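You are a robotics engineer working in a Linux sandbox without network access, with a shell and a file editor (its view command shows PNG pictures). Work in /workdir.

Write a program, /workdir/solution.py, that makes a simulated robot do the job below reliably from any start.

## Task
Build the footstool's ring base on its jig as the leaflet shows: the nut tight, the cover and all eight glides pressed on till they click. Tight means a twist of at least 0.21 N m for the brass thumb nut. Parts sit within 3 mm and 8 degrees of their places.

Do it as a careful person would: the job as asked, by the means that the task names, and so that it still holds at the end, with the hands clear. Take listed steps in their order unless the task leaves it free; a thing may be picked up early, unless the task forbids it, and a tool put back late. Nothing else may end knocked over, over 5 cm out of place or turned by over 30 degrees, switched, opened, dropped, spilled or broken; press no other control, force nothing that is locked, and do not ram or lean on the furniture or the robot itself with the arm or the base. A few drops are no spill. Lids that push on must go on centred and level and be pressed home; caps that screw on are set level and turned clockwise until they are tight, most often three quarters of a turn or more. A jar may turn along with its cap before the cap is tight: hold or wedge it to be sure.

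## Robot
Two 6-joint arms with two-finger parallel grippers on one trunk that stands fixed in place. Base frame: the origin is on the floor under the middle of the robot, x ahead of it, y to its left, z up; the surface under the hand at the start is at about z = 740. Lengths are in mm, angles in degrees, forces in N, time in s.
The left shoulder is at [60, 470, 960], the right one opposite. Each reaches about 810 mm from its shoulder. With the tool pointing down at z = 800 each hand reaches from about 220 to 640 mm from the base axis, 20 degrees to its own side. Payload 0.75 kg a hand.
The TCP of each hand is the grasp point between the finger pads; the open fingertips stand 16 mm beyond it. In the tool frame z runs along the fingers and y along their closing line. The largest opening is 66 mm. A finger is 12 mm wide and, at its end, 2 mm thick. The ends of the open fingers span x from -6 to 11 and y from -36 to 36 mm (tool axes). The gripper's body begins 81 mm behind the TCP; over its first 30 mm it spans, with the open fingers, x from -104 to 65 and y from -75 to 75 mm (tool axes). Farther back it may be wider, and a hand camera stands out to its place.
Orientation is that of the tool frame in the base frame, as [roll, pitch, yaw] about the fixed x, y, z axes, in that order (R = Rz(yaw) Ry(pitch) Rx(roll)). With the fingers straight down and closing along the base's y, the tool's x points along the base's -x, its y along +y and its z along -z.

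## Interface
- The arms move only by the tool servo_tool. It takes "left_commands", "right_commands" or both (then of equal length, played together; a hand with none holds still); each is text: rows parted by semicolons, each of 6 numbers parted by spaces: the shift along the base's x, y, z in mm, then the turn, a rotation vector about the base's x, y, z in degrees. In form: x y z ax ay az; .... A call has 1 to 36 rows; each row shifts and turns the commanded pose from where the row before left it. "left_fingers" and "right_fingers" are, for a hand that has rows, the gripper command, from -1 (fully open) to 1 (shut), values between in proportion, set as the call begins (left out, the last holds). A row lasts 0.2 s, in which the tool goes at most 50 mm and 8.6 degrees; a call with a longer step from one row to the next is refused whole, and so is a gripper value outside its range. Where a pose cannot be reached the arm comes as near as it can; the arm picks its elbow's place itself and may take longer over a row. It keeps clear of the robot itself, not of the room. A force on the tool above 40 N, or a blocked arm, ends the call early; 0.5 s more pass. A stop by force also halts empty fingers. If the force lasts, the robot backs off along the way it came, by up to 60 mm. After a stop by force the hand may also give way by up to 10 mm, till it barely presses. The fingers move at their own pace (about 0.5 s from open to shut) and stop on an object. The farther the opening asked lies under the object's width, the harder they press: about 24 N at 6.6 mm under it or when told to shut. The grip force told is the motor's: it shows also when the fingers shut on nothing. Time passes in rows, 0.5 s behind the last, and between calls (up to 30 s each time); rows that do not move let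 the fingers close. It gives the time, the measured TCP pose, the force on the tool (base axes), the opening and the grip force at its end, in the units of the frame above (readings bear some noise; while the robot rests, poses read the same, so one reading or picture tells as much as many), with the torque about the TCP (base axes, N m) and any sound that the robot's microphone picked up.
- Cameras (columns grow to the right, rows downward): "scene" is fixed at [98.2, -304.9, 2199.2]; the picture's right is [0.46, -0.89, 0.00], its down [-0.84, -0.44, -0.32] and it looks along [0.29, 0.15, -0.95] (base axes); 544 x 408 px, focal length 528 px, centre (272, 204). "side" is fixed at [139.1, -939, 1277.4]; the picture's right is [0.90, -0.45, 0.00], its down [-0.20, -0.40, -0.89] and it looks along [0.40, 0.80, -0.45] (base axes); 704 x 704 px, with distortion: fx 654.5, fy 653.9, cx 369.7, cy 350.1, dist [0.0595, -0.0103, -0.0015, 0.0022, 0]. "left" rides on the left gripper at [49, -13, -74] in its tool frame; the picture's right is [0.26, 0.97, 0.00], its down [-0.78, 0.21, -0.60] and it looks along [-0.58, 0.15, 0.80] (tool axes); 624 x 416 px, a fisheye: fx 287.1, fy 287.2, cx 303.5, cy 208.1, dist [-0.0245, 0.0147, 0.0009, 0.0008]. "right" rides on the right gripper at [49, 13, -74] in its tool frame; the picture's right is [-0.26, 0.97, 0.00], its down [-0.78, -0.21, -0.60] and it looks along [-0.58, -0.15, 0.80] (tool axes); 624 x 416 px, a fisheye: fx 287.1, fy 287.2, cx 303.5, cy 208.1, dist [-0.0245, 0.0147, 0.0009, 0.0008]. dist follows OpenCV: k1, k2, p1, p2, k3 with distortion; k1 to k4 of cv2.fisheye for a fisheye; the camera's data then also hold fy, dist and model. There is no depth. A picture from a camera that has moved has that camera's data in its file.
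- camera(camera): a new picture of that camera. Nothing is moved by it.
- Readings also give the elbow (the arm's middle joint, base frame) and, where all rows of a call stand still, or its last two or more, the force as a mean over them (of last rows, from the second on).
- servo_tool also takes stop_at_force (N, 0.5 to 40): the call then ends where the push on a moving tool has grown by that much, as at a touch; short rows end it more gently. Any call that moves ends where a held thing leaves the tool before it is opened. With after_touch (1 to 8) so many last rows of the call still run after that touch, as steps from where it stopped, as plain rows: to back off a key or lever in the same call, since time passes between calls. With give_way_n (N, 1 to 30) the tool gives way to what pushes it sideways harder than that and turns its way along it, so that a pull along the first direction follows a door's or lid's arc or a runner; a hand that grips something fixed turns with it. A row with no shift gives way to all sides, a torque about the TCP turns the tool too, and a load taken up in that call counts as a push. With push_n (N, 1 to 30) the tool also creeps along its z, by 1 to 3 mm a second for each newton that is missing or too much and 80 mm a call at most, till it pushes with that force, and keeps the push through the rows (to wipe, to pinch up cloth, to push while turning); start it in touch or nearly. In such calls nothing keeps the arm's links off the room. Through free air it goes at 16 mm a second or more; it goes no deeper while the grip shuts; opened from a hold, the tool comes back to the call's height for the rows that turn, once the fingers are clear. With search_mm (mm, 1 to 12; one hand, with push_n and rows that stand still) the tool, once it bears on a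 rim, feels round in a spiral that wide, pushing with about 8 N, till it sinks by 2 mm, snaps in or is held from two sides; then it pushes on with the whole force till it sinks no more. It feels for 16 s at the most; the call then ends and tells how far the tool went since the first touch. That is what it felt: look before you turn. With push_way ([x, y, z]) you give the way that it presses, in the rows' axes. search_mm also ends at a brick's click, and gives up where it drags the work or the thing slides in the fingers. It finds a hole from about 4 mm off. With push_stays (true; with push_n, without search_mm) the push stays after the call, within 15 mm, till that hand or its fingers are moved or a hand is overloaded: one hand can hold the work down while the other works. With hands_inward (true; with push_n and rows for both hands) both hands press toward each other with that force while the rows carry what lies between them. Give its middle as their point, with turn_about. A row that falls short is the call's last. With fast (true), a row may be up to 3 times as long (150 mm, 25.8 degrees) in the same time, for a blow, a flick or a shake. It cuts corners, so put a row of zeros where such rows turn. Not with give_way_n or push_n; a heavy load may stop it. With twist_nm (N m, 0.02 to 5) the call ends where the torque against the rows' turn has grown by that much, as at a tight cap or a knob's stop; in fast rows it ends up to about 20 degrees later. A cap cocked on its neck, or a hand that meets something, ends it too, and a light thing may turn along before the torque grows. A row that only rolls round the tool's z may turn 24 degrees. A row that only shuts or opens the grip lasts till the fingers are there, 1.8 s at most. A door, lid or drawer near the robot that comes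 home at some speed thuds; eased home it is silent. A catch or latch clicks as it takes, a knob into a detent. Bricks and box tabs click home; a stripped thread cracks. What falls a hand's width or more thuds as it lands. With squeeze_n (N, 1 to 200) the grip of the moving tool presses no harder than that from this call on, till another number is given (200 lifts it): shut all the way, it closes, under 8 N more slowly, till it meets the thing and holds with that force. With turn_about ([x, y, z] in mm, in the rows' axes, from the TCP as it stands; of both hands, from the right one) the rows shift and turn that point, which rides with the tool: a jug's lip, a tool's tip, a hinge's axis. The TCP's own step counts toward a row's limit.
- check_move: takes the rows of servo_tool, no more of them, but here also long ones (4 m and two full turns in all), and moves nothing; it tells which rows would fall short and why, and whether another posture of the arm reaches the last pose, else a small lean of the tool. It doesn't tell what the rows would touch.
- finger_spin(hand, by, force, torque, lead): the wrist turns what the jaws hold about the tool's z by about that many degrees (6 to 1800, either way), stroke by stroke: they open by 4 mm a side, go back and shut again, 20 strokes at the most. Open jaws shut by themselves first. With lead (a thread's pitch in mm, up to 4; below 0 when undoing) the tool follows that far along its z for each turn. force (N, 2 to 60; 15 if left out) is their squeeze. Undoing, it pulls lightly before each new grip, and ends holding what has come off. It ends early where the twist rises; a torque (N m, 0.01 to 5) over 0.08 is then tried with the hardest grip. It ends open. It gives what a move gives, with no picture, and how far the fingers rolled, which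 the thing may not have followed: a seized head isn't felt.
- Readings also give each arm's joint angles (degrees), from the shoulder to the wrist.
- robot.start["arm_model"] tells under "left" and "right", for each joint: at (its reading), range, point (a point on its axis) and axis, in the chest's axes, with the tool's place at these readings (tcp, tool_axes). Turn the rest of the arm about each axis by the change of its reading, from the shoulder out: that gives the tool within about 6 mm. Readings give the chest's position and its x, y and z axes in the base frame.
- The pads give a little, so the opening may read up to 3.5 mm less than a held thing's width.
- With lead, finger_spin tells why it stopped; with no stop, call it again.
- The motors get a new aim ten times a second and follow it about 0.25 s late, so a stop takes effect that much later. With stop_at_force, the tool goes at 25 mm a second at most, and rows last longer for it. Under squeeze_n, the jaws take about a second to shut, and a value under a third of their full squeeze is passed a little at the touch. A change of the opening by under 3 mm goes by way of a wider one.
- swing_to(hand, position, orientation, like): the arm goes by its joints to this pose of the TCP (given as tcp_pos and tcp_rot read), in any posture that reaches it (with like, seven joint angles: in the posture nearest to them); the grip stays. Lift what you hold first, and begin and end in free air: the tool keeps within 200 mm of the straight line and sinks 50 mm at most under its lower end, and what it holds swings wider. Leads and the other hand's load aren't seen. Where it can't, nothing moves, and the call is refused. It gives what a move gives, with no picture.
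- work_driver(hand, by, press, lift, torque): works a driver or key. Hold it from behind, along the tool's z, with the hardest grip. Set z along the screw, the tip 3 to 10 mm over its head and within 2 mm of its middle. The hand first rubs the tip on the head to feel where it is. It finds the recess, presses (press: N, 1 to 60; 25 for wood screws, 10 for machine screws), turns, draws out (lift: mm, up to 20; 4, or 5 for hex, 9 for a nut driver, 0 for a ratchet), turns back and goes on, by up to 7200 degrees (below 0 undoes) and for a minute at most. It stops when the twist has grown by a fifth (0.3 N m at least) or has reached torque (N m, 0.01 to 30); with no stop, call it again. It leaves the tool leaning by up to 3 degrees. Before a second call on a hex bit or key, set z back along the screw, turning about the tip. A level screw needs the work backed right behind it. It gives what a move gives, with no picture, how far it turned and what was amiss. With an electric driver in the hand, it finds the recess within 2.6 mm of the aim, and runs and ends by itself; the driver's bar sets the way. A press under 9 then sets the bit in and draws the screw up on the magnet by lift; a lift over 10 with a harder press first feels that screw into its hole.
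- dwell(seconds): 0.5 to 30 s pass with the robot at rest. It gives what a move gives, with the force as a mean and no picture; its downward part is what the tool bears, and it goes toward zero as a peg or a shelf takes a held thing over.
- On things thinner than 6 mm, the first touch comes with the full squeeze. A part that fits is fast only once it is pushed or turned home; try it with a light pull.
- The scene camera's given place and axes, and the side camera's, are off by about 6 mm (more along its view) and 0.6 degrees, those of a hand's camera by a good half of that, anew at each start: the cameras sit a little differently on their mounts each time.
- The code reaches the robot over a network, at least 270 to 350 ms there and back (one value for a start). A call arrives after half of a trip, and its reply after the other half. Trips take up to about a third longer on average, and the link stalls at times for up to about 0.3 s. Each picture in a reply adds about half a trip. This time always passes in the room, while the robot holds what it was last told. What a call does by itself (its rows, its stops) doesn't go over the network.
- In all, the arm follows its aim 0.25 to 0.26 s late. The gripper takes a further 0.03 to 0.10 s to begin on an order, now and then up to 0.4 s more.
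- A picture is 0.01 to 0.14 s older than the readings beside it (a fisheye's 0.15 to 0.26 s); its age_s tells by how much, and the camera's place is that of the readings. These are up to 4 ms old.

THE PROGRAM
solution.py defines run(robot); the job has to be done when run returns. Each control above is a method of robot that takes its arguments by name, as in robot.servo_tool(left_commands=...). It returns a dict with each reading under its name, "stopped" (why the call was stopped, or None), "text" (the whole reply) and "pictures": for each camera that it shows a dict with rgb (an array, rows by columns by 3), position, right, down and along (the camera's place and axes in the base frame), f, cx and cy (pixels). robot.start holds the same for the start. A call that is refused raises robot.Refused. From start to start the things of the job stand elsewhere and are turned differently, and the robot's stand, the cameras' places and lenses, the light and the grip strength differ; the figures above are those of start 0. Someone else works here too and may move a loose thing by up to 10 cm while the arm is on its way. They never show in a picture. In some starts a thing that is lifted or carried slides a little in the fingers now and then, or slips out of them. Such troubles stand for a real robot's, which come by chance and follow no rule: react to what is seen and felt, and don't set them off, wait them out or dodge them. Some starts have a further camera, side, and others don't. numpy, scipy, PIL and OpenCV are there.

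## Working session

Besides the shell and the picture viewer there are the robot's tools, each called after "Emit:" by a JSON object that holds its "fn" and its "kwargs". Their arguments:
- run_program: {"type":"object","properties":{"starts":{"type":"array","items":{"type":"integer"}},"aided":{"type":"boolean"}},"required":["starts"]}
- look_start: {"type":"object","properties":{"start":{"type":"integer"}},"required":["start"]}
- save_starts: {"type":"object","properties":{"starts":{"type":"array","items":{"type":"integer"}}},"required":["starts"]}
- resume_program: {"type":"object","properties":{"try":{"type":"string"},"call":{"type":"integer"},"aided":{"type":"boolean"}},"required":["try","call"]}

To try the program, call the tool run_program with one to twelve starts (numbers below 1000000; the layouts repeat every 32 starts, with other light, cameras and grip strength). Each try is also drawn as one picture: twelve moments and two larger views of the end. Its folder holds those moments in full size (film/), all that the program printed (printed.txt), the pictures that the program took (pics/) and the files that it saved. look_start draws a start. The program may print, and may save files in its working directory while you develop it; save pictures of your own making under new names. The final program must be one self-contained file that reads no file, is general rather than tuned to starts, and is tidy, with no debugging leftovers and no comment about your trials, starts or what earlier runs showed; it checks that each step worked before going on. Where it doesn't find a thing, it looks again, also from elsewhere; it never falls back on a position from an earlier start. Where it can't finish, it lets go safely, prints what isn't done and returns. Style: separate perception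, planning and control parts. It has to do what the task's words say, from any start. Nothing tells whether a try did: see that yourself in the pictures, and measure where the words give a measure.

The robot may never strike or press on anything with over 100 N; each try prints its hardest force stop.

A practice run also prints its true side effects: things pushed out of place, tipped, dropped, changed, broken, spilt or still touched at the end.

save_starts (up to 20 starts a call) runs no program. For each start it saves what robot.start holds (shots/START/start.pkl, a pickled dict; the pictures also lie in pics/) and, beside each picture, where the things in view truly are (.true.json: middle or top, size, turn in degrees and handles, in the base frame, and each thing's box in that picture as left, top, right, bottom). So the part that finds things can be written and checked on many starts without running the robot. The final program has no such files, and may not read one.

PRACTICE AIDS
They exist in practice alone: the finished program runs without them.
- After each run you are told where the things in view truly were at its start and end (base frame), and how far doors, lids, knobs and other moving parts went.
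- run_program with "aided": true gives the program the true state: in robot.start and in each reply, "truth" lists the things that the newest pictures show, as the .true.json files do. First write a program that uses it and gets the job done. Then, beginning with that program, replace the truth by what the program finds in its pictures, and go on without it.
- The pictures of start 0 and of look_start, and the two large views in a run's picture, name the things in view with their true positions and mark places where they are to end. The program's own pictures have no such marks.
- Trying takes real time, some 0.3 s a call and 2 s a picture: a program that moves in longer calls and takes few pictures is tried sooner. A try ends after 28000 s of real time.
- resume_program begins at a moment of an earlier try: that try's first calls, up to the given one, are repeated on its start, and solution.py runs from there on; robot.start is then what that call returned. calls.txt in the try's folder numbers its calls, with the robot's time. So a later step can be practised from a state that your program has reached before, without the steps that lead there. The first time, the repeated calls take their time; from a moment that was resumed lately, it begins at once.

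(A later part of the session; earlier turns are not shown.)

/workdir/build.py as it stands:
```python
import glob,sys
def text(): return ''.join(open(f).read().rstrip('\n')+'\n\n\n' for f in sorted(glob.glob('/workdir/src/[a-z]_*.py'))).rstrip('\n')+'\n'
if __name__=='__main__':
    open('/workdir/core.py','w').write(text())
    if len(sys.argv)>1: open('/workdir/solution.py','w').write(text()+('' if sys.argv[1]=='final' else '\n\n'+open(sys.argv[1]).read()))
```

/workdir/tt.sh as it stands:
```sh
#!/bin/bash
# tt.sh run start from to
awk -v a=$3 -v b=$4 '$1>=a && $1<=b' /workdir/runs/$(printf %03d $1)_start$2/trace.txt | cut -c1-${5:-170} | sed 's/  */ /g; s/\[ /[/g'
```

```bash
cd /workdir; ls runs/035_start102; head -c 1500 runs/035_start102/calls.txt; echo; for s in 100 101 102 103 104 105 106 107; do echo $s $(grep -ci click runs/035_start$s/calls.txt) $(grep -ci thud runs/035_start$s/calls.txt) $(grep -ci "left the\|slip" runs/035_start$s/calls.txt); done; cat src/m_arm.py
```

```text
calls.txt
film
film.png
pics
printed.txt
solution.py
1 3.6 s servo_tool
2 6.9 s servo_tool
3 7.2 s camera
4 9.8 s servo_tool
5 10.1 s camera
6 12.9 s servo_tool
7 13.2 s camera
8 15.7 s servo_tool
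9 16.0 s camera
10 18.6 s servo_tool
11 19.0 s camera
12 22.1 s servo_tool
13 22.4 s camera
14 25.0 s servo_tool
15 25.3 s camera
16 28.1 s servo_tool
17 28.4 s camera
18 31.5 s servo_tool
19 31.8 s camera
20 35.4 s servo_tool
21 35.7 s camera
22 40.2 s servo_tool
23 42.6 s servo_tool
24 43.0 s camera
25 45.8 s servo_tool
26 46.0 s camera
27 48.4 s servo_tool
28 48.8 s camera
29 51.5 s servo_tool
30 51.8 s camera
31 55.0 s servo_tool
32 55.3 s camera
33 58.0 s servo_tool
34 58.3 s camera
35 60.9 s servo_tool
36 61.2 s camera
37 64.3 s servo_tool
38 64.6 s camera
39 68.1 s servo_tool
40 68.5 s camera
41 96.7 s servo_tool
42 97.1 s camera
43 100.3 s servo_tool
44 100.7 s camera
45 103.8 s servo_tool
46 104.1 s camera
47 113.6 s servo_tool
48 114.0 s camera
49 115.2 s servo_tool
50 117.1 s servo_tool
51 118.8 s servo_tool
52 120.6 s servo_tool
53 122.2 s servo_tool
54 123.8 s servo_tool
55 125.9 s servo_tool
56 130.5 s servo_tool
57 130.9 s camera
58 133.2 s servo_tool
59 134.7 s servo_tool
60 136.1 s servo_tool
61 137.5 s servo_tool
62 139.6 s servo_tool
63 141.2 s servo_tool
64 143.2 s servo_tool
65 144.7 s servo_tool
66 145.0 s camera
67 152.4 s servo_tool
68 156.1 s servo_tool
69 156.7 s camera
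70 158.1 s servo_tool
71 159.7 s servo_tool
72 161.2 s servo_tool
73 162.8 s servo_tool
74 164.3 s servo_tool
75 165.9 s servo_tool
76 168.0 
100 0 0 0
101 0 0 0
102 0 0 0
103 0 0 0
104 0 0 0
105 0 0 0
106 0 0 0
107 0 0 0
# ======================================================================================
# Control: the arms
# ======================================================================================

class Arm:
    """Moves one arm along joint paths, leading each joint by its sag and its friction's slack."""

    GIVE = vec(0.73, 0.225, 0.2, 0.6, 0.48, 3.0)  # degrees for each N m
    SAG = vec(0, 2.7, 1.9, 4.3, 2.7, 3.2)  # degrees for each metre of the hand's lever
    SLACK = vec(0.25, 0.02, 0.16, 0.08, 0.05, 0.26)  # degrees, without load
    LOAD_SLACK = vec(0, 0.53, 0.37, 0.2, 0.7, 0)  # more, for each degree of sag
    MAX_ROWS = 36
    MAX_LEAD = 75  # mm; the robot drops a command that lies much farther off the tool

    def __init__(self, robot, side, listener):
        self.robot, self.side, self.listener = robot, side, listener
        self.nominal = self.linkage = Linkage(side)
        self.load = self.grasp = None  # the part in the hand, and the tool's pose in its frame
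        self.grip_width = 0
        self.fumbled = False  # whether the fingers have slid off onto another bit of the part
        self.take(robot.start)
        self.forget_aim()

    def take(self, reply):
        self.reply = reply
        turn = Rotation.from_euler("xyz", self.reading("tcp_rot"), degrees=True)
        self.q = self.nominal.joints(pose(self.reading("tcp_pos"), turn.as_matrix()), nearest=True)
        if self.load:
            self.load.frame = self.tool @ inverse(self.grasp)
        self.listener(self, str(reply.get("heard", "")))

    def reading(self, name):
        return np.array(self.reply[f"{self.side}_{name}"], float)

    @property
    def tool(self):
        return self.linkage.tool(self.q)

    @property
    def width(self):
        return float(self.reading("width"))

    @property
    def flipped(self):
        return self.reading("joint angles")[5] < 0

    def send(self, aims, opening=None, **options):
        """Plays commanded poses, one a row. Tells whether no option's stop has cut them short."""
        asked_to_stop = bool(options)
        if opening is not None:
            options[f"{self.side}_fingers"] = float(np.clip(1 - 2 * opening / WIDEST, -1, 1))
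        rows = []
        for start, end in zip([self.aim] + aims, aims):
            step = step_between(start, end)
            count = int(max(norm(step[:3]) / 49, norm(step[3:]) / 8.5)) + 1
            rows += [np.round(step / count, 3)] * count
        for first in range(0, len(rows), self.MAX_ROWS):
            left_out = self.play(rows[first:first + self.MAX_ROWS], options)
            stopped = self.reply["stopped"]
            if self.load:
                self.check_hold()
            if stopped and asked_to_stop and "limit" not in stopped:
                return False
            if stopped or left_out > 20:
                raise Trouble(f"the {self.side} arm was {stopped or 'at the end of its reach'}")
        return True

    def hold(self, part, grasp):
        self.load, self.grasp, self.grip_width, self.fumbled = part, grasp, self.width, False

    def check_hold(self):
        part = self.load
        if self.width < 5:
            self.load = None
            raise Trouble(f"the {part.shape.name} slipped out of the fingers")
        if abs(self.width - self.grip_width) > 4.5:
            self.hold(part, inverse(shifted(part.frame, -UP * part.shape.height / 2)) @ self.tool)
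            self.fumbled = True
            raise Trouble(f"the {part.shape.name} slipped in the fingers")

    def play(self, rows, options):
        """Makes one call, keeping track of the commanded pose. Returns how far that fell short."""
        text = ";".join(" ".join(f"{value:.3f}" for value in row) for row in rows)
        self.take(self.robot.servo_tool(**{f"{self.side}_commands": text}, **options))
        aims = list(itertools.accumulate([self.aim] + rows, nudged))
        self.aim = aims[-1]
        notes = "".join(str(note) for name, note in self.reply.items() if "out of reach" in name)
        short = re.search(r"row (\d+).*?short by ([\d.]+) mm", notes)
        if self.reply["stopped"] or (notes and not short):
            self.forget_aim()
        elif short:
            row = int(short[1])
            self.aim = shifted(aims[row], -float(short[2]) * unit(rows[row - 1][:3]))
        return norm(step_between(self.aim, aims[-1]))

    def unflip(self, joints):
        """Takes a wrist that has turned over back to these joint angles."""
        goal = self.nominal.tool(joints)
        angles = Rotation.from_matrix(goal[:3, :3]).as_euler("xyz", degrees=True)
        self.take(self.robot.swing_to(
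            hand=self.side, position=goal[:3, 3].tolist(), orientation=angles.tolist(),
            like=np.insert(joints, 2, 0).tolist()))
        self.forget_aim()

    def torques(self, joints, point, force):
        """The joints' torques for a force at a point of the tool."""
        point = apply(self.nominal.tool(joints), point)
        return force @ np.degrees(self.nominal.jacobian(joints, point)[:3]) / 1000

    def command(self, joints, sense=0):
        """The command under which the joints, each turning in its sense, come to these angles."""
        sag = self.SAG * self.torques(joints, (8, 0, -95), UP)
        return joints + sag + sense * (self.SLACK + self.LOAD_SLACK * abs(sag))

    def forget_aim(self):
        self.aim = self.nominal.tool(self.command(self.q))

    def follow(self, path, free=True, **options):
        """Runs along a joint path and eases to a halt; `free` says that it ends in free air."""
        if not np.isfinite(path).all():
            raise Trouble(f"the {self.side} arm doesn't reach that far")
        *path, end = [self.q] + list(path)
        while abs(end - path[-1]) @ self.linkage.SWEEP > 8:
            path.append(end + 0.35 * (path[-1] - end))
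        aims, rest, sense = [], self.q, np.zeros(6)
        for joints in path[1:] + [end, end]:
            moves = abs(joints - rest) * self.linkage.SWEEP > 0.45
            sense = np.where(moves, np.sign(joints - rest), sense)
            rest = np.where(moves, joints, rest)
            aims.append(self.nominal.tool(self.command(rest, sense)))
        done = self.send(aims, **options)
        if done and free:
            self.aim = self.nominal.tool(self.command(rest, sense) + 0.75 * (self.q - rest))
        return done

    def line(self, goal, pace):
        """The joint path on which the tool goes straight, `pace` mm a row."""
        step = step_between(self.tool, goal)
        count = int(max(norm(step[:3]) / pace, norm(step[3:]) / 6)) + 1
        tools = [nudged(self.tool, step * (k + 1) / count) for k in range(count)]
        return self.linkage.joints(np.array(tools))

    def move(self, goal, pace=12, **options):
        self.follow(self.line(goal, pace), **options)

    def line_up(self, goal, back, gaps, within=1.2):
        """Nears a pose in stages, `gaps` mm off in the direction `back`, and gets onto its line."""
        for gap in gaps:
            self.move(shifted(goal, gap * back))
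        for _ in range(3):
            miss = (self.tool - goal)[:3, 3]
            if norm(np.cross(miss, back)) < within:
                break
            self.move(shifted(goal, np.clip(miss @ back, gaps[-1] - 1, gaps[-1] + 1) * back))

    def touch_down(self, farthest):
        """Goes down in short steps till something holds the tool up."""
        start = self.tool
        for depth in np.linspace(0, farthest, int(farthest / 7) + 2)[1:]:
            self.move(shifted(start, -depth * UP), 4, free=False)
            if start[2, 3] - self.tool[2, 3] < depth - 3:
                break

    def shut(self):
        self.send([self.aim] * 3, 0)

    def let_go(self, opening):
        self.load = None
        self.send([self.aim] * 3, opening)

    def bear(self, joints, force, shares):
        """Eases into the command under which the tool, at these joint angles, exerts a force."""
        beyond = self.GIVE * self.torques(joints, (PAD_MIDDLE, 0, FINGERTIP - 4), force)
        command = self.command(joints, np.clip(8 * beyond, -1, 1)) + beyond
        here = self.nominal.tool(self.q)
        lead = step_between(here, self.nominal.tool(command))
        step = step_between(self.aim, nudged(here, lead / max(norm(lead[:3]) / self.MAX_LEAD, 1)))
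        self.send([nudged(self.aim, step * share) for share in shares])

    def push(self, force):
        """Presses down with this force, beyond the joints' friction, from where the tool rests."""
        self.bear(self.q, -force * UP, (0.35, 0.7, 1, 1))

    def drag(self, way):
        """Takes the tool along a way against friction, building up the force that this needs."""
        start, along, force = self.tool, unit(way), np.zeros(3)
        for _ in range(60):
            gone = (self.tool - start)[:3, 3] @ along
            if gone > norm(way) - 2 or norm(force) > 31:
                break
            ahead = shifted(start, along * min(gone + 8, norm(way)))
            self.bear(self.linkage.joints(ahead, nearest=True), force, (0.5, 1))
            lag = (ahead - self.tool)[:3, 3]
            force += 0.15 * lag + 0.35 * (lag @ along) * (along + 0.1 * UP)

    def feel_for_hole(self):
        """Lets the robot slide the held part round on a rim till it sinks."""
        self.send([self.aim] * 2, push_n=4, push_way=[0, 0, -1], search_mm=5)
        self.forget_aim()

    def relax(self):
        """Takes the command back to where the tool is."""
        rest = self.nominal.tool(self.command(self.q))
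        self.send([nudged(self.aim, step_between(self.aim, rest) / 2), rest])


class Arms:
    """Moves either arm about the bench, with the other one out of the way."""

    def __init__(self, robot):
        self.bench = None
        self.by_side = {side: Arm(robot, side, self.hear) for side in Calibration.SIDES}

    def __iter__(self):
        return iter(self.by_side.values())

    @property
    def linkages(self):
        return {arm.side: arm.linkage for arm in self}

    def other(self, arm):
        return next(other for other in self if other is not arm)

    def nearest(self, point):
        return min(self, key=lambda arm: arm.linkage.reach(point))

    def holder(self, part):
        return next((arm for arm in self if arm.load is part), None)

    def hear(self, arm, sounds):
        """Puts a snap, or the pop that undoes it, down to the cap that is nearest to the hand."""
        caps = [part for part in self.bench.things() if part.shape in CAPS] if self.bench else []
        if caps and ("snap" in sounds or "pop" in sounds):
            nearest = min(caps, key=lambda part: norm(part.middle - arm.tool[:3, 3]))
            nearest.clicked = sounds.rfind("snap") > sounds.rfind("pop")

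    def travel(self, arm, joints, alone=True, opening=WIDEST):
        """Takes an arm to these joint angles. An empty hand opens on the way."""
        other = self.other(arm)
        if alone:
            self.park(other)
        if arm.flipped:
            arm.follow(np.linspace(arm.q, raised(arm.linkage, arm.q, TABLE + 260), 12)[1:])
            arm.unflip(PARKED)
        if arm.load:
            balls = laden_balls(arm.load.shape, arm.grasp, round(arm.width))
        else:
            balls = hand_balls(opening)
        things = (self.bench.things(arm.load) if self.bench else []) + [Thing(HAND, other.tool)]
        path = route(arm.linkage, arm.q, joints, balls, Obstacles(things))
        if path is None:
            raise NoWay(f"the {arm.side} arm has no clear way")
        arm.follow(path, opening=None if arm.load else opening)

    def travel_to(self, arm, tool, **options):
        joints = arm.linkage.joints(tool)
        if not np.isfinite(joints).all():
            raise Trouble(f"the {arm.side} arm doesn't reach that far")
        self.travel(arm, joints, **options)

    def park(self, *arms):
        """Parks the arms. Where one is hemmed in, the other one goes first."""
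        for arm in arms:
            if abs(arm.q - PARKED).max() > 4:
                try:
                    self.travel(arm, PARKED, alone=False)
                except NoWay:
                    self.travel(self.other(arm), PARKED, alone=False)
                    self.travel(arm, PARKED, alone=False)
```

View /workdir/runs/035_start102/film.png

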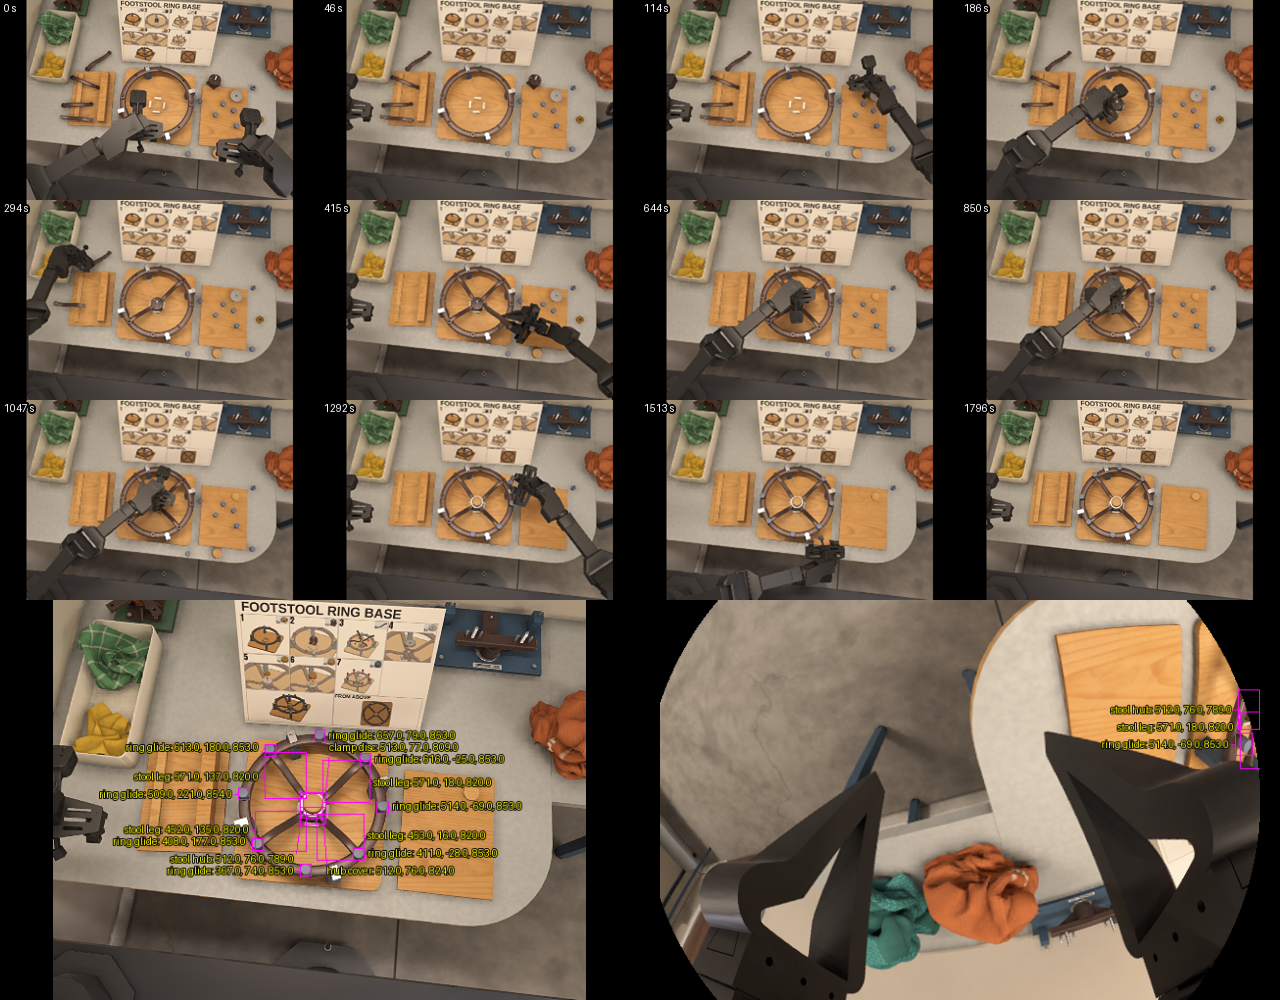

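```bash
cd /workdir; grep -h "sits" runs/03[0-3]_*/trace.txt runs/02[5-9]_*/trace.txt | grep -o "true \[[^]]*\]" | sed 's/[][]/ /g' | awk '{print $4}' | sort | uniq -c; grep -H "sits" runs/0[23]*/trace.txt | grep " 114\.\]" | cut -c1-200 | head -20; grep camera runs/035_start102/calls.txt | awk '{printf "%s(%d) ", $1,$2}'; ls runs/035_start102/pics | wc -l; ls runs/035_start102/pics | head -5
```

```text
      8 109.
      4 110.
      8 111.
     10 112.
    640 113.
      4 114.
      2 48.
     53 49.
      3 67.
     46 69.
      6 77.
      4 78.
     53 79.
    362 80.
      3 82.
      1 83.
     48 84.
     38 85.
     45 86.
runs/027_start1/trace.txt:580   sits True [ 0.2 -0.   0.7] | true [ 44. 132. 114.] t0 y-16.0 err [ 0.6 -0.2 -0.4] tilt 1
runs/029_start28/trace.txt:456   sits True [0.7 0.1 0.3] | true [-145.    0.  114.] t0 y-45.0 err [-0.4  1.1 -0.3] tilt 0
runs/029_start29/trace.txt:581   sits True [0.4 0.5 2.3] | true [ 97.  24. 114.] t0 y-31.0 err [ 0.4  1.  -1. ] tilt 2
runs/032_start33/trace.txt:514   sits 1 True [0.3 0.7 0.8] | true [-158.  130.  114.] t0 y-63.0 err [ 0.4 -0.8  0.1] tilt 1
3(7) 5(10) 7(13) 9(16) 11(19) 13(22) 15(25) 17(28) 19(31) 21(35) 24(43) 26(46) 28(48) 30(51) 32(55) 34(58) 36(61) 38(64) 40(68) 42(97) 44(100) 46(104) 48(114) 57(130) 66(145) 69(156) 78(174) 87(189) 89(194) 91(197) 93(201) 95(208) 105(227) 107(230) 109(234) 111(242) 121(266) 130(280) 132(287) 143(308) 145(311) 147(315) 149(320) 161(341) 171(357) 173(372) 182(392) 184(397) 195(421) 207(442) 210(450) 212(453) 214(457) 217(465) 219(468) 221(472) 223(479) 232(496) 240(509) 242(517) 244(522) 246(525) 248(528) 250(536) 261(560) 272(577) 275(587) 412(889) 414(892) 498(1013) 500(1017) 549(1089) 552(1098) 561(1116) 569(1129) 572(1142) 582(1159) 591(1173) 593(1181) 602(1200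) 611(1214) 613(1224) 622(1244) 631(1258) 634(1271) 644(1294) 652(1307) 654(1314) 663(1332) 676(1352) 679(1365) 688(1381) 695(1394) 697(1397) 699(1400) 702(1414) 713(1438) 721(1450) 724(1460) 733(1478) 740(1493) 742(1497) 744(1500) 747(1513) 756(1530) 765(1544) 768(1558) 779(1580) 786(1595) 788(1599) 790(1602) 792(1610) 802(1630) 809(1646) 811(1649) 813(1653) 816(1667) 825(1686) 834(1701) 846(1725) 848(1729) 850(1735) 861(1760) 873(1783) 875(1787) 877(1790) 260
000_left.json
000_left.png
000_right.json
000_right.png
000_scene.json
```

```bash
cd /workdir; cat src/n_eyes.py; grep -h '!!' runs/03[0-3]_*/trace.txt | cut -d'!' -f3- | sed 's/[0-9.]\+//g' | cut -c1-110 | sort | uniq -c | sort -rn | head -20
```

```text
# ======================================================================================
# Control: looking
# ======================================================================================

class Eyes:
    """Takes the pictures from which the picture of the bench is kept up to date."""

    def __init__(self, robot, arms):
        self.robot, self.arms, self.mounts = robot, arms, None
        self.random = np.random.default_rng(0)  # so that a second look differs from the first

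    @property
    def bench(self):
        return self.arms.bench

    def picture(self, camera):
        return Picture(self.robot.camera(camera=camera)["pictures"][camera])

    def shot(self, arm):
        return Shot(arm.side, arm.q, arm.width, self.picture(arm.side))

    def developed(self, shot):
        return shot.develop(self.mounts[shot.side], self.arms.linkages[shot.side])

    def look(self, arm):
        return self.bench.add_colours(self.developed(self.shot(arm)))

    def survey(self, views, shift=(0, 0, 0)):
        """Shots of the whole bench, each arm taking its own side."""
        shots = []
        for arm, (ahead, aside, *view) in itertools.product(self.arms, views):
            point = self.bench.home[:3, 3] + vec(ahead, -aside * arm.linkage.sign, 10) + shift
            joints = view_joints(arm.linkage, point, *view)
            if joints is not None:
                self.arms.travel(arm, joints)
                shots.append(self.shot(arm))
        return shots

    def get_bearings(self):
        """Finds the jig, learns the arms' errors from it, and finds the fixtures and parts."""
        fixed = [name for name in ("scene", "side") if name in self.robot.start["pictures"]]
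        for cameras in (fixed[:1], fixed, fixed + ["left", "right"]):
            self.arms.park(*self.arms)
            self.arms.bench = Bench(find_jig([self.picture(camera) for camera in cameras]))
            shots = self.survey(SURVEY)
            by_side = {arm.side: [s for s in shots if s.side == arm.side] for arm in self.arms}
            if not all(by_side.values()):
                continue
            self.mounts = {side: find_mount(some) for side, some in by_side.items()}
            calibration = Calibration(self.mounts, self.bench.home)
            if calibration.learn(shots):
                break
        else:
            raise Trouble("the jig wasn't found")
        for arm in self.arms:
            arm.linkage = calibration.linkages[arm.side]
        self.arms.bench = Bench(calibration.jig)
        self.bench.take_stock([self.developed(shot) for shot in shots])

    def search_bench(self, turn):
        """Seeks all loose parts afresh; each turn looks from slightly different places."""
        shots = self.survey(SURVEY, 35 * level(137 * turn))
        self.bench.take_stock([self.developed(shot) for shot in shots])

    def look_round(self, point, distance, count, *without):
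        """Pictures of a point from several sides."""
        arm, pictures = self.arms.nearest(point), []
        obstacles = Obstacles(self.bench.things(*without))
        for joints in views_of(arm.linkage, point, distance, count, obstacles, self.random):
            self.arms.travel(arm, joints)
            pictures.append(self.look(arm))
        return pictures

    def inspect(self, part):
        """Tells from nearby how a loose part lies, or seeks it round about if it has gone."""
        others = self.bench.things(part)
        distance = 170 + part.shape.extent
        if part.middle[2] < TABLE + PIN_TOP + 15:
            pictures = self.look_round(part.middle, distance, 3, part)
            found = identify(part, pictures, others) if pictures else Fit(part.frame)
            least = 0.5 - 0.03 * min(part.failures, 3)
            if is_convincing(part.shape, found, pictures, others, least):
                part.frame, part.sure = on_floor(part.shape, found.frame, others), True
                return
        else:
            pictures = []
        self.bench.loose.remove(part)
        pictures += self.look_round(vec(*part.middle[:2], TABLE + 25), 340, 3)
        for found in self.bench.find_parts(pictures, [part.shape]):
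            found.failures = part.failures
        raise Trouble(f"a {part.shape.name} isn't where it was")

    def confirm(self, part, picture):
        """Corrects a part's pose from the hand that is about to take it."""
        others = self.bench.things(part)
        found = track(part, Doubt(pose(part.middle), 2, 2, 1, 2, 2, 2), [picture], others)
        seen = Thing(part.shape, found.frame)
        inverted = tilt_of(seen.frame) < 30 and seems_inverted(seen, [picture])
        least = 0.3 if part.shape is COVER or part.failures > 1 else 0.5  # the cover is wood-toned
        if inverted or not is_convincing(part.shape, found, [picture], others, least):
            raise Trouble(f"a {part.shape.name} doesn't lie as it did")
        part.frame = on_floor(part.shape, found.frame, others)

    def check_boards(self, part, picture):
        """Corrects the poses of the jig and of the boards that are close to a part."""
        for board in self.bench.fixtures:
            if board.shape not in BOARDS or Obstacles([board]).distances(part.middle, 60) == 60:
                continue
            if board.shape is JIG:
                self.check_jig(picture, part.middle)
                continue
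            doubt = Doubt(pose(part.middle), 2, 2, 0.5, 0.2, 0.2, 0.7)
            found = track(board, doubt, [picture], self.bench.things(board))
            if found.share > 0.45:
                board.frame = found.frame

    def check_grasp(self, arm, picture):
        """Corrects how the part lies in the hand. Tells whether that could be seen."""
        part, pads = arm.load, arm.tool @ pose((PAD_MIDDLE, 0, FINGERTIP - 4))
        found = track(part, Doubt(pads, 2.5, 0.4, 2.5, 2, 5, 2), [picture], ())
        if found.merit < 1.3:
            guesses = Doubt(pads).poses(part.frame, lattice(x=(6, 6), ry=(20, 20)))
            if part.shape is LEG:
                chord = part.frame[:3, :3] @ LEG_CHORD
                guesses = [turning(chord * roll, pads[:3, 3]) @ guess
                           for roll in (0, -15, 15) for guess in guesses]
            fits = [track(Thing(part.shape, guess), Doubt(pads, 4, 0.6, 4, 6, 10, 6), [picture], ())
                    for guess in guesses]
            found = max([found] + fits, key=lambda one: one.merit + 0.1 * (one is found))
        if found.share > 0.42:
            part.frame, arm.grasp = found.frame, inverse(found.frame) @ arm.tool
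        return found.share > 0.42

    @staticmethod
    def check_offered(giver, picture):
        """Corrects a held part's pose as the other hand sees it. Tells whether it was seen."""
        part = giver.load
        doubt = Doubt(pose(part.middle), 3, 3, 3, 2, 2, 2)
        found = track(part, doubt, [picture], [Thing(HAND, giver.tool)])
        if found.share > 0.4:
            part.frame = found.frame
        return found.share > 0.4

    def jig_in(self, picture, near, shift=1.5):
        """The jig's pose as this picture sees it, or None."""
        jig, doubt = self.bench.jig, Doubt(pose(near), shift, shift, 1.5, 0.3, 0.3, shift / 2)
        found = track(jig, doubt, [picture], self.bench.things(jig))
        return found.frame if found.share > 0.45 else None

    def check_jig(self, picture, near, shift=1.5):
        """Corrects the jig's pose by a picture. Tells whether it was there."""
        jig = self.bench.jig
        self.bench.move_jig(pose((*jig.frame[:2, 3], TABLE), rot(UP * heading(jig.frame[:3, 0]))))
        frame = self.jig_in(picture, near, shift)
        if frame is not None:
            self.bench.move_jig(frame)
        return frame is not None

    def check_seat(self, seat, picture):
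        """Corrects the poses of the jig, and of the hub if the seat is on its stud."""
        if not self.check_jig(picture, seat.frame[:3, 3]):
            self.find_jig_again()
            raise Trouble("the jig has moved")
        hub = seat.base
        if hub.shape is HUB:
            doubt = Doubt(seat.frame, 0.6, 0.6, 0.2, 0.1, 0.1, 0.5)
            hub.frame = fit(hub, doubt, [picture], self.bench.things(hub)).frame

    def find_jig_again(self):
        jig = self.bench.jig
        pictures = self.look_round(jig.frame[:3, 3] + UP * PIN_TOP, 300, 2)
        yaws = heading(jig.frame[:3, 0]) + np.arange(-30, 31, 5)
        if pictures:
            self.bench.move_jig(search_table(JIG, jig.frame[:3, 3], pictures, 112, 7, yaws, 3))
        if not any([self.check_jig(picture, jig.middle, 4) for picture in pictures]):
            raise Trouble("the jig wasn't found")

    def look_at_seat(self, seat, distance, *without):
        """Pictures of a seat from several sides, their cameras' poses made to agree on the jig."""
        point = seat.frame[:3, 3] + 12 * UP
        pictures = self.look_round(point, distance, 3, *without)
        if not pictures:
            raise Trouble("the work can't be seen")
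        self.check_seat(seat, pictures[0])
        for picture in pictures[1:]:
            frame = self.jig_in(picture, point)
            if frame is not None:
                picture.frame = self.bench.jig.frame @ inverse(frame) @ picture.frame
        return pictures

    def sits_right(self, part, seat, pictures):
        """Whether a part that was let go lies in its seat. Its pose is corrected either way."""
        others, spread = self.bench.things(part), vec(1.5, 1.5, 1.5, 3, 2, 2)
        doubt = Doubt(seat.frame @ pose(part.shape.middle), *spread * min(len(pictures), 2))
        found = track(Thing(part.shape, seat.frame), doubt, pictures, others)
        part.frame = found.frame
        aside, above = misfit(part, seat)
        return (is_convincing(part.shape, found, pictures, others)
                and aside < 2.7 and above < 4 and tilt_of(found.frame) < 7)

    def glance(self, arm, part, seat):
        """Whether a part lies in a seat, as seen from where a hand is."""
        picture = self.look(arm)
        self.check_seat(seat, picture)
        return self.sits_right(part, seat, [picture])

    def review(self, part, seat):
        """Goes to see from several sides whether a part lies in a seat."""
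        middle = Seat(seat.base, seat.local @ pose(part.shape.middle))
        return self.sits_right(part, seat, self.look_at_seat(middle, 150 + part.shape.extent, part))

    def displaced(self, parts):
        """Those of some fitted parts that no longer lie where they were put."""
        jig, gone = self.bench.jig, []
        pictures = self.look_at_seat(Seat(jig, pose(UP * PIN_TOP)), 260)
        for part in parts:
            seat = Seat(jig, inverse(jig.frame) @ part.frame)
            if self.sits_right(part, seat, pictures) or self.review(part, seat):
                part.frame = seat.frame
            else:
                gone.append(part)
        return gone
    201  snap None []
     27  None stopped in row  (left hand): the torque grew by the amount asked; the commanded pose is now the measured
     15  None stopped in row  (right hand): it sank and bears again, or is held from two sides; the commanded pose is 
      8  None stopped in row  (right hand): the torque grew by the amount asked; the commanded pose is now the measure
      7  snap stopped in row  (right hand): it sank and bears again, or is held from two sides; the commanded pose is 
      3  None stopped in row  (right hand): the held thing left the tool; the commanded pose is now the measured one [
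      3  None stopped in row  (left hand): the held thing left the tool; the commanded pose is now the measured one []
      2  None None [('right hand out of reach, approached as far as the arm can', 'row  (row : the arm is stretched; s
      1  thud stopped in row  (left hand): the held thing left the tool; the commanded pose is now the measured one []
      1  pop None []
      1  None stopped in row  (right hand): the arm was blocked; the commanded pose is now the measured one []
      1  None stopped in row  (left hand): it sank and bears again, or is held from two sides; the commanded pose is n
      1  None None [('right hand out of reach, approached as far as the arm can', "row  (row : the arm would meet the 
      1  None None [('left hand out of reach, approached as far as the arm can', 'row  (row : joint  at its end ( is a
      1  None None [('left hand out of reach, approached as far as the arm can', "row  (row : the arm would meet the r
      1  None None [('left hand out of reach, approached as far as the arm can', "row  (row : the arm can't take that 
```

```bash
cd /workdir; ./tt.sh 027 1 572 590 | grep -v track| cut -c1-170; echo; ./tt.sh 029 28 448 466 | grep -v track | cut -c1-170; echo; ./tt.sh 029 29 572 592 | grep -v track| cut -c1-170; echo;  ./tt.sh 032 33 506 524 | grep -v track| cut -c1-170; python3 build.py d_trace.py
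```

```text
awk: fatal: cannot open file `/workdir/runs/023_start1/trace.txt' for reading: No such file or directory
./tt.sh: line 3: printf: 029: invalid octal number
awk: fatal: cannot open file `/workdir/runs/002_start28/trace.txt' for reading: No such file or directory
./tt.sh: line 3: printf: 029: invalid octal number
awk: fatal: cannot open file `/workdir/runs/002_start29/trace.txt' for reading: No such file or directory
awk: fatal: cannot open file `/workdir/runs/026_start33/trace.txt' for reading: No such file or directory
```

Emit:
{"fn": "run_program", "kwargs": {"starts": [102], "aided": true}}

```text
start 102: the program ran to its end; ended at 1524 s after 684 calls; force stops 0; side effects: none; picture: runs/036_start102/film.png
truly, at the start (base frame, mm): stool leg middle [412.0, 421.0, 761.0], turned -90.0 degrees; stool leg middle [476.0, 433.0, 759.0], turned 97.0 degrees; stool leg middle [586.0, 420.0, 757.0], turned 72.0 degrees; stool leg middle [703.0, 379.0, 749.0], turned 136.0 degrees; stool hub middle [657.0, -176.0, 781.0], turned -43.0 degrees; clamp disc middle [597.0, -281.0, 759.0], turned -90.0 degrees; brass thumb nut middle [502.0, -395.0, 746.0], turned -136.0 degrees; hub cover middle [331.0, -208.0, 750.0], turned 55.0 degrees; ring glide middle [367.0, -362.0, 747.0], turned -81.0 degrees; ring glide middle [528.0, -273.0, 756.0], turned -61.0 degrees; ring glide middle [499.0, -193.0, 756.0], turned 101.0 degrees; ring glide middle [557.0, -118.0, 752.0], turned 137.0 degrees; ring glide middle [553.0, -225.0, 756.0], turned -39.0 degrees; ring glide middle [650.0, -363.0, 747.0], turned -74.0 degrees; ring glide middle [316.0, -84.0, 747.0], turned -60.0 degrees; ring glide middle [460.0, -289.0, 756.0], turned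 155.0 degrees
truly, at the end (base frame, mm): stool leg middle [455.0, 134.0, 820.0], turned 136.0 degrees; stool leg middle [573.0, 133.0, 820.0], turned 45.0 degrees; stool leg middle [573.0, 14.0, 820.0], turned -44.0 degrees; stool leg middle [454.0, 15.0, 820.0], turned -134.0 degrees; stool hub middle [514.0, 74.0, 789.0], turned -2.0 degrees; clamp disc middle [514.0, 75.0, 809.0], turned 83.0 degrees; brass thumb nut middle [514.0, 74.0, 819.0], turned -20.0 degrees; hub cover middle [514.0, 74.0, 824.0], turned -50.0 degrees; ring glide middle [514.0, -71.0, 853.0], turned 99.0 degrees; ring glide middle [369.0, 74.0, 853.0], turned 77.0 degrees; ring glide middle [411.0, 177.0, 853.0], turned 146.0 degrees; ring glide middle [616.0, 177.0, 853.0], turned 127.0 degrees; ring glide middle [514.0, 219.0, 853.0], turned -99.0 degrees; ring glide middle [659.0, 74.0, 853.0], turned 11.0 degrees; ring glide middle [411.0, -29.0, 853.0], turned -1.0 degrees; ring glide middle [616.0, -29.0, 853.0], turned -129.0 degrees
DONE 684 calls 105 pics 112 cpu (0.26, 2175) ['67:felt', "194:a thumb nut doesn't lie as it did", '223:felt']
```

```bash
cd /workdir; ./tt.sh 27 1 572 590 | grep -v track| cut -c1-170; echo; ./tt.sh 29 28 448 466 | grep -v track | cut -c1-170; echo; ./tt.sh 29 29 572 592 | grep -v track| cut -c1-170; echo;  ./tt.sh 32 33 506 524 | grep -v track| cut -c1-170; echo; grep "stroke\|tighten" runs/036_start102/trace.txt | cut -c1-170; grep -h tighten runs/03[0-3]*/trace.txt | awk '{printf "%s/%s ", $3,$4}'
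```

```text
572 at [0. 0.6 10.4] aim [0. 0. 11.] [-2.4 2.3 1.9]
573 at [-0.4 -0.9 0.9] aim [0. 0. -1.] [-0.5 -0.6 4.1]
573 inserted [-0.4 -0.9 0.9 0.2 -0. 0.1] 36 [35. 43. 70. -37. 51. -110.]
574 push 4 [599.2 199.6 861.8] [-3.3 1.6 6. ]
575 push 7 [599.6 200.2 861.1] [-4.1 2.3 9.7]
576 push 10 [599.6 200.3 860.9] [-1. 0.2 12.1]
577 !! None None [('left hand out of reach, approached as far as the arm can', "row 1 (row 1: the arm can't take that pose from this posture; short by 0.0 mm and 3.0 d
580 sits True [0.2 -0. 0.7] | true [44. 132. 114.] t0 y-16.0 err [0.6 -0.2 -0.4] tilt 1
580 press home
584 !! snap None []
586 pressed True
586 STEP 18 a glide pressed on
586 CARRY glide [103. -441.2 6.2] 2 True
589 confirmed | true [103. -441. 7.] t0 y-53.0 err [1.2 1.2 0.1] tilt 1
589 grip right glide 27 32 21 [3. 55. 66. 27. 42. 123.]

448 at [0.6 -0.1 11.8] aim [0. 0. 11.] [1.1 0.7 2.1]
449 at [0.5 -0.7 0.6] aim [0. 0. -1.] [2.1 -2.6 7.7]
449 inserted [0.5 -0.7 0.6 -0.1 -0.2 0.2] 11 [47. 24. 96. 2. 70. 16.]
450 push 4 [319.5 169.4 862.9] [0.6 0.1 9.2]
451 push 7 [319.5 169.4 862.9] [0.8 -0.8 11. ]
452 push 10 [319.5 169.4 862.9] [-1.7 2. 13.5]
456 sits True [0.7 0.1 0.3] | true [-145. 0. 114.] t0 y-45.0 err [-0.4 1.1 -0.3] tilt 0
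456 press home
460 !! snap None []
462 pressed True
462 STEP 13 a glide pressed on
462 CARRY glide [-170.3 -303.1 7.1] 6 True
465 confirmed | true [-170. -303. 7.] t0 y-137.0 err [0. 0.9 0.1] tilt 5
465 tight
465 grip right glide 18 32 21 [48. 37. 100. 20. 50. 39.]

572 at [0.8 -0.5 10.1] aim [0. 0. 11.] [4.1 2.7 0.7]
573 at [0.7 0. 2.2] aim [0. 0. -1.] [-1.9 -1.2 3.2]
574 push 2.5 [599.3 44.1 865.1] [-4.3 -3.6 1.7]
574 inserted [0.6 0. 1.3 -0.2 -0.1 0.3] 47 [42. 69. 24. 8. 40. 162.]
575 push 4 [599. 43. 868.3] [-5.2 -5.2 6. ]
576 push 7 [598.2 42. 865.5] [-13.8 -11.7 2.6]
577 push 10 [598.5 42.1 863.5] [10.2 9.5 11.6]
581 sits True [0.4 0.5 2.3] | true [97. 24. 114.] t0 y-31.0 err [0.4 1. -1. ] tilt 2
581 press home
587 !! snap None []
587 push 4 [601.2 55.4 879.9] [-2.8 1.1 4.7]
589 pressed True
589 STEP 17 a glide pressed on
589 CARRY glide [-189.4 -310. 7.1] 177 True
592 confirmed | true [-190. -310. 7.] t180 y68.0 err [0.4 -0. 0.1] tilt 179
592 tight
592 grip right glide 39 32 21 [49. 41. 102. -22. 71. -24.]

506 at [0.2 0.2 9.6] aim [0. 0. 11.] [-2. -4.8 1.7]
507 at [-0.3 0.3 0.4] aim [0. 0. -1.] [0.3 -0.1 1.8]
507 inserted [-0.3 0.3 0.4 -0.1 -0. 0.2] 57 [64. 59. 48. -23. 19. -152.]
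508 push 4 [396.9 191.9 858.5] [-0.6 -1.6 4.8]
509 push 7 [397. 192.3 858.3] [-1.7 -4.5 9. ]
510 push 10 [397.3 192.4 858. ] [2.9 5.9 11. ]
514 sits 1 True [0.3 0.7 0.8] | true [-158. 130. 114.] t0 y-63.0 err [0.4 -0.8 0.1] tilt 1
514 press home
520 !! snap None []
520 push 4 [407.9 202. 876.5] [1.2 -0.5 7.5]
522 pressed True
522 STEP 16 a glide pressed on
522 CARRY glide [-73.2 478.8 8.3] 3 True
524 confirmed | true [-73. 480. 7.] t0 y38.0 err [0.5 -1.4 1.1] tilt 2
524 grip left glide 11 32 21 [-11. 42. 86. -1. 62. -4.]

238   stroke True 269 0.11 30.4 [-1.  -0.2 -5.2] [-2.1  1.2  0.  -0.1  0.6  5.1]
246   stroke True 539 0.16 30.7 [ 13.9 -12.2   0.4] [1.  0.9 1.9 0.1 0.  5. ]
253   stroke True 809 0.14 30.2 [ 12.  -11.6  -0.4] [-1.6  1.5 -2.6 -1.   0.5  5.5]
260   stroke True 1078 0.14 30.1 [ 2.4 -2.7 -1.9] [-1.7  1.2 -0.8 -0.3  0.3  5.1]
267   stroke False 1101 0.2 30.5 [ 5.3 -3.8 -0.3] [-1.3  1.1 -2.7  0.1  0.5  5.3]
295   tighten 0.17 1132 30.5
301   stroke True 1401 0.15 30.7 [-2.6  1.  -4.4] [-0.7  0.3  0.3  0.3  0.5  5. ]
309   stroke True 1670 0.12 30.6 [ 1.8 -2.6  0.3] [-0.1  0.9  2.7  0.1  0.2  5. ]
318   stroke False 1865 0.16 30.1 [ 7.3 -4.8  0.3] [-1.1  2.3  0.8 -0.3  0.3  5. ]
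339   tighten 0.06 1895 30.1
346   stroke False 2154 0.28 31.5 [ 6.  -5.1  0.2] [ 0.1  0.8  0.8 -0.7  0.3  5.3]
376   tighten 0.26 2175 30.9
0.29/2206 0.23/1814 0.28/2181 0.28/2165 0.19/1994 0.16/2127 0.27/2180 0.2/1923 0.12/2158 0.35/2187 0.32/2171 0.3/2181 0.08/1938 0.27/2156 0.28/2168 0.15/2048 0.32/2181 0.3/2196 0.28/2182 0.3/2182 0.29/2161 0.13/1972 0.27/2167 0.29/2177 0.19/1925 0.27/2188 0.27/2166 0.32/2172 0.27/2180 0.11/2148 0.27/2186 0.12/1923 0.14/2142 0.33/2196 0.27/2173 
```

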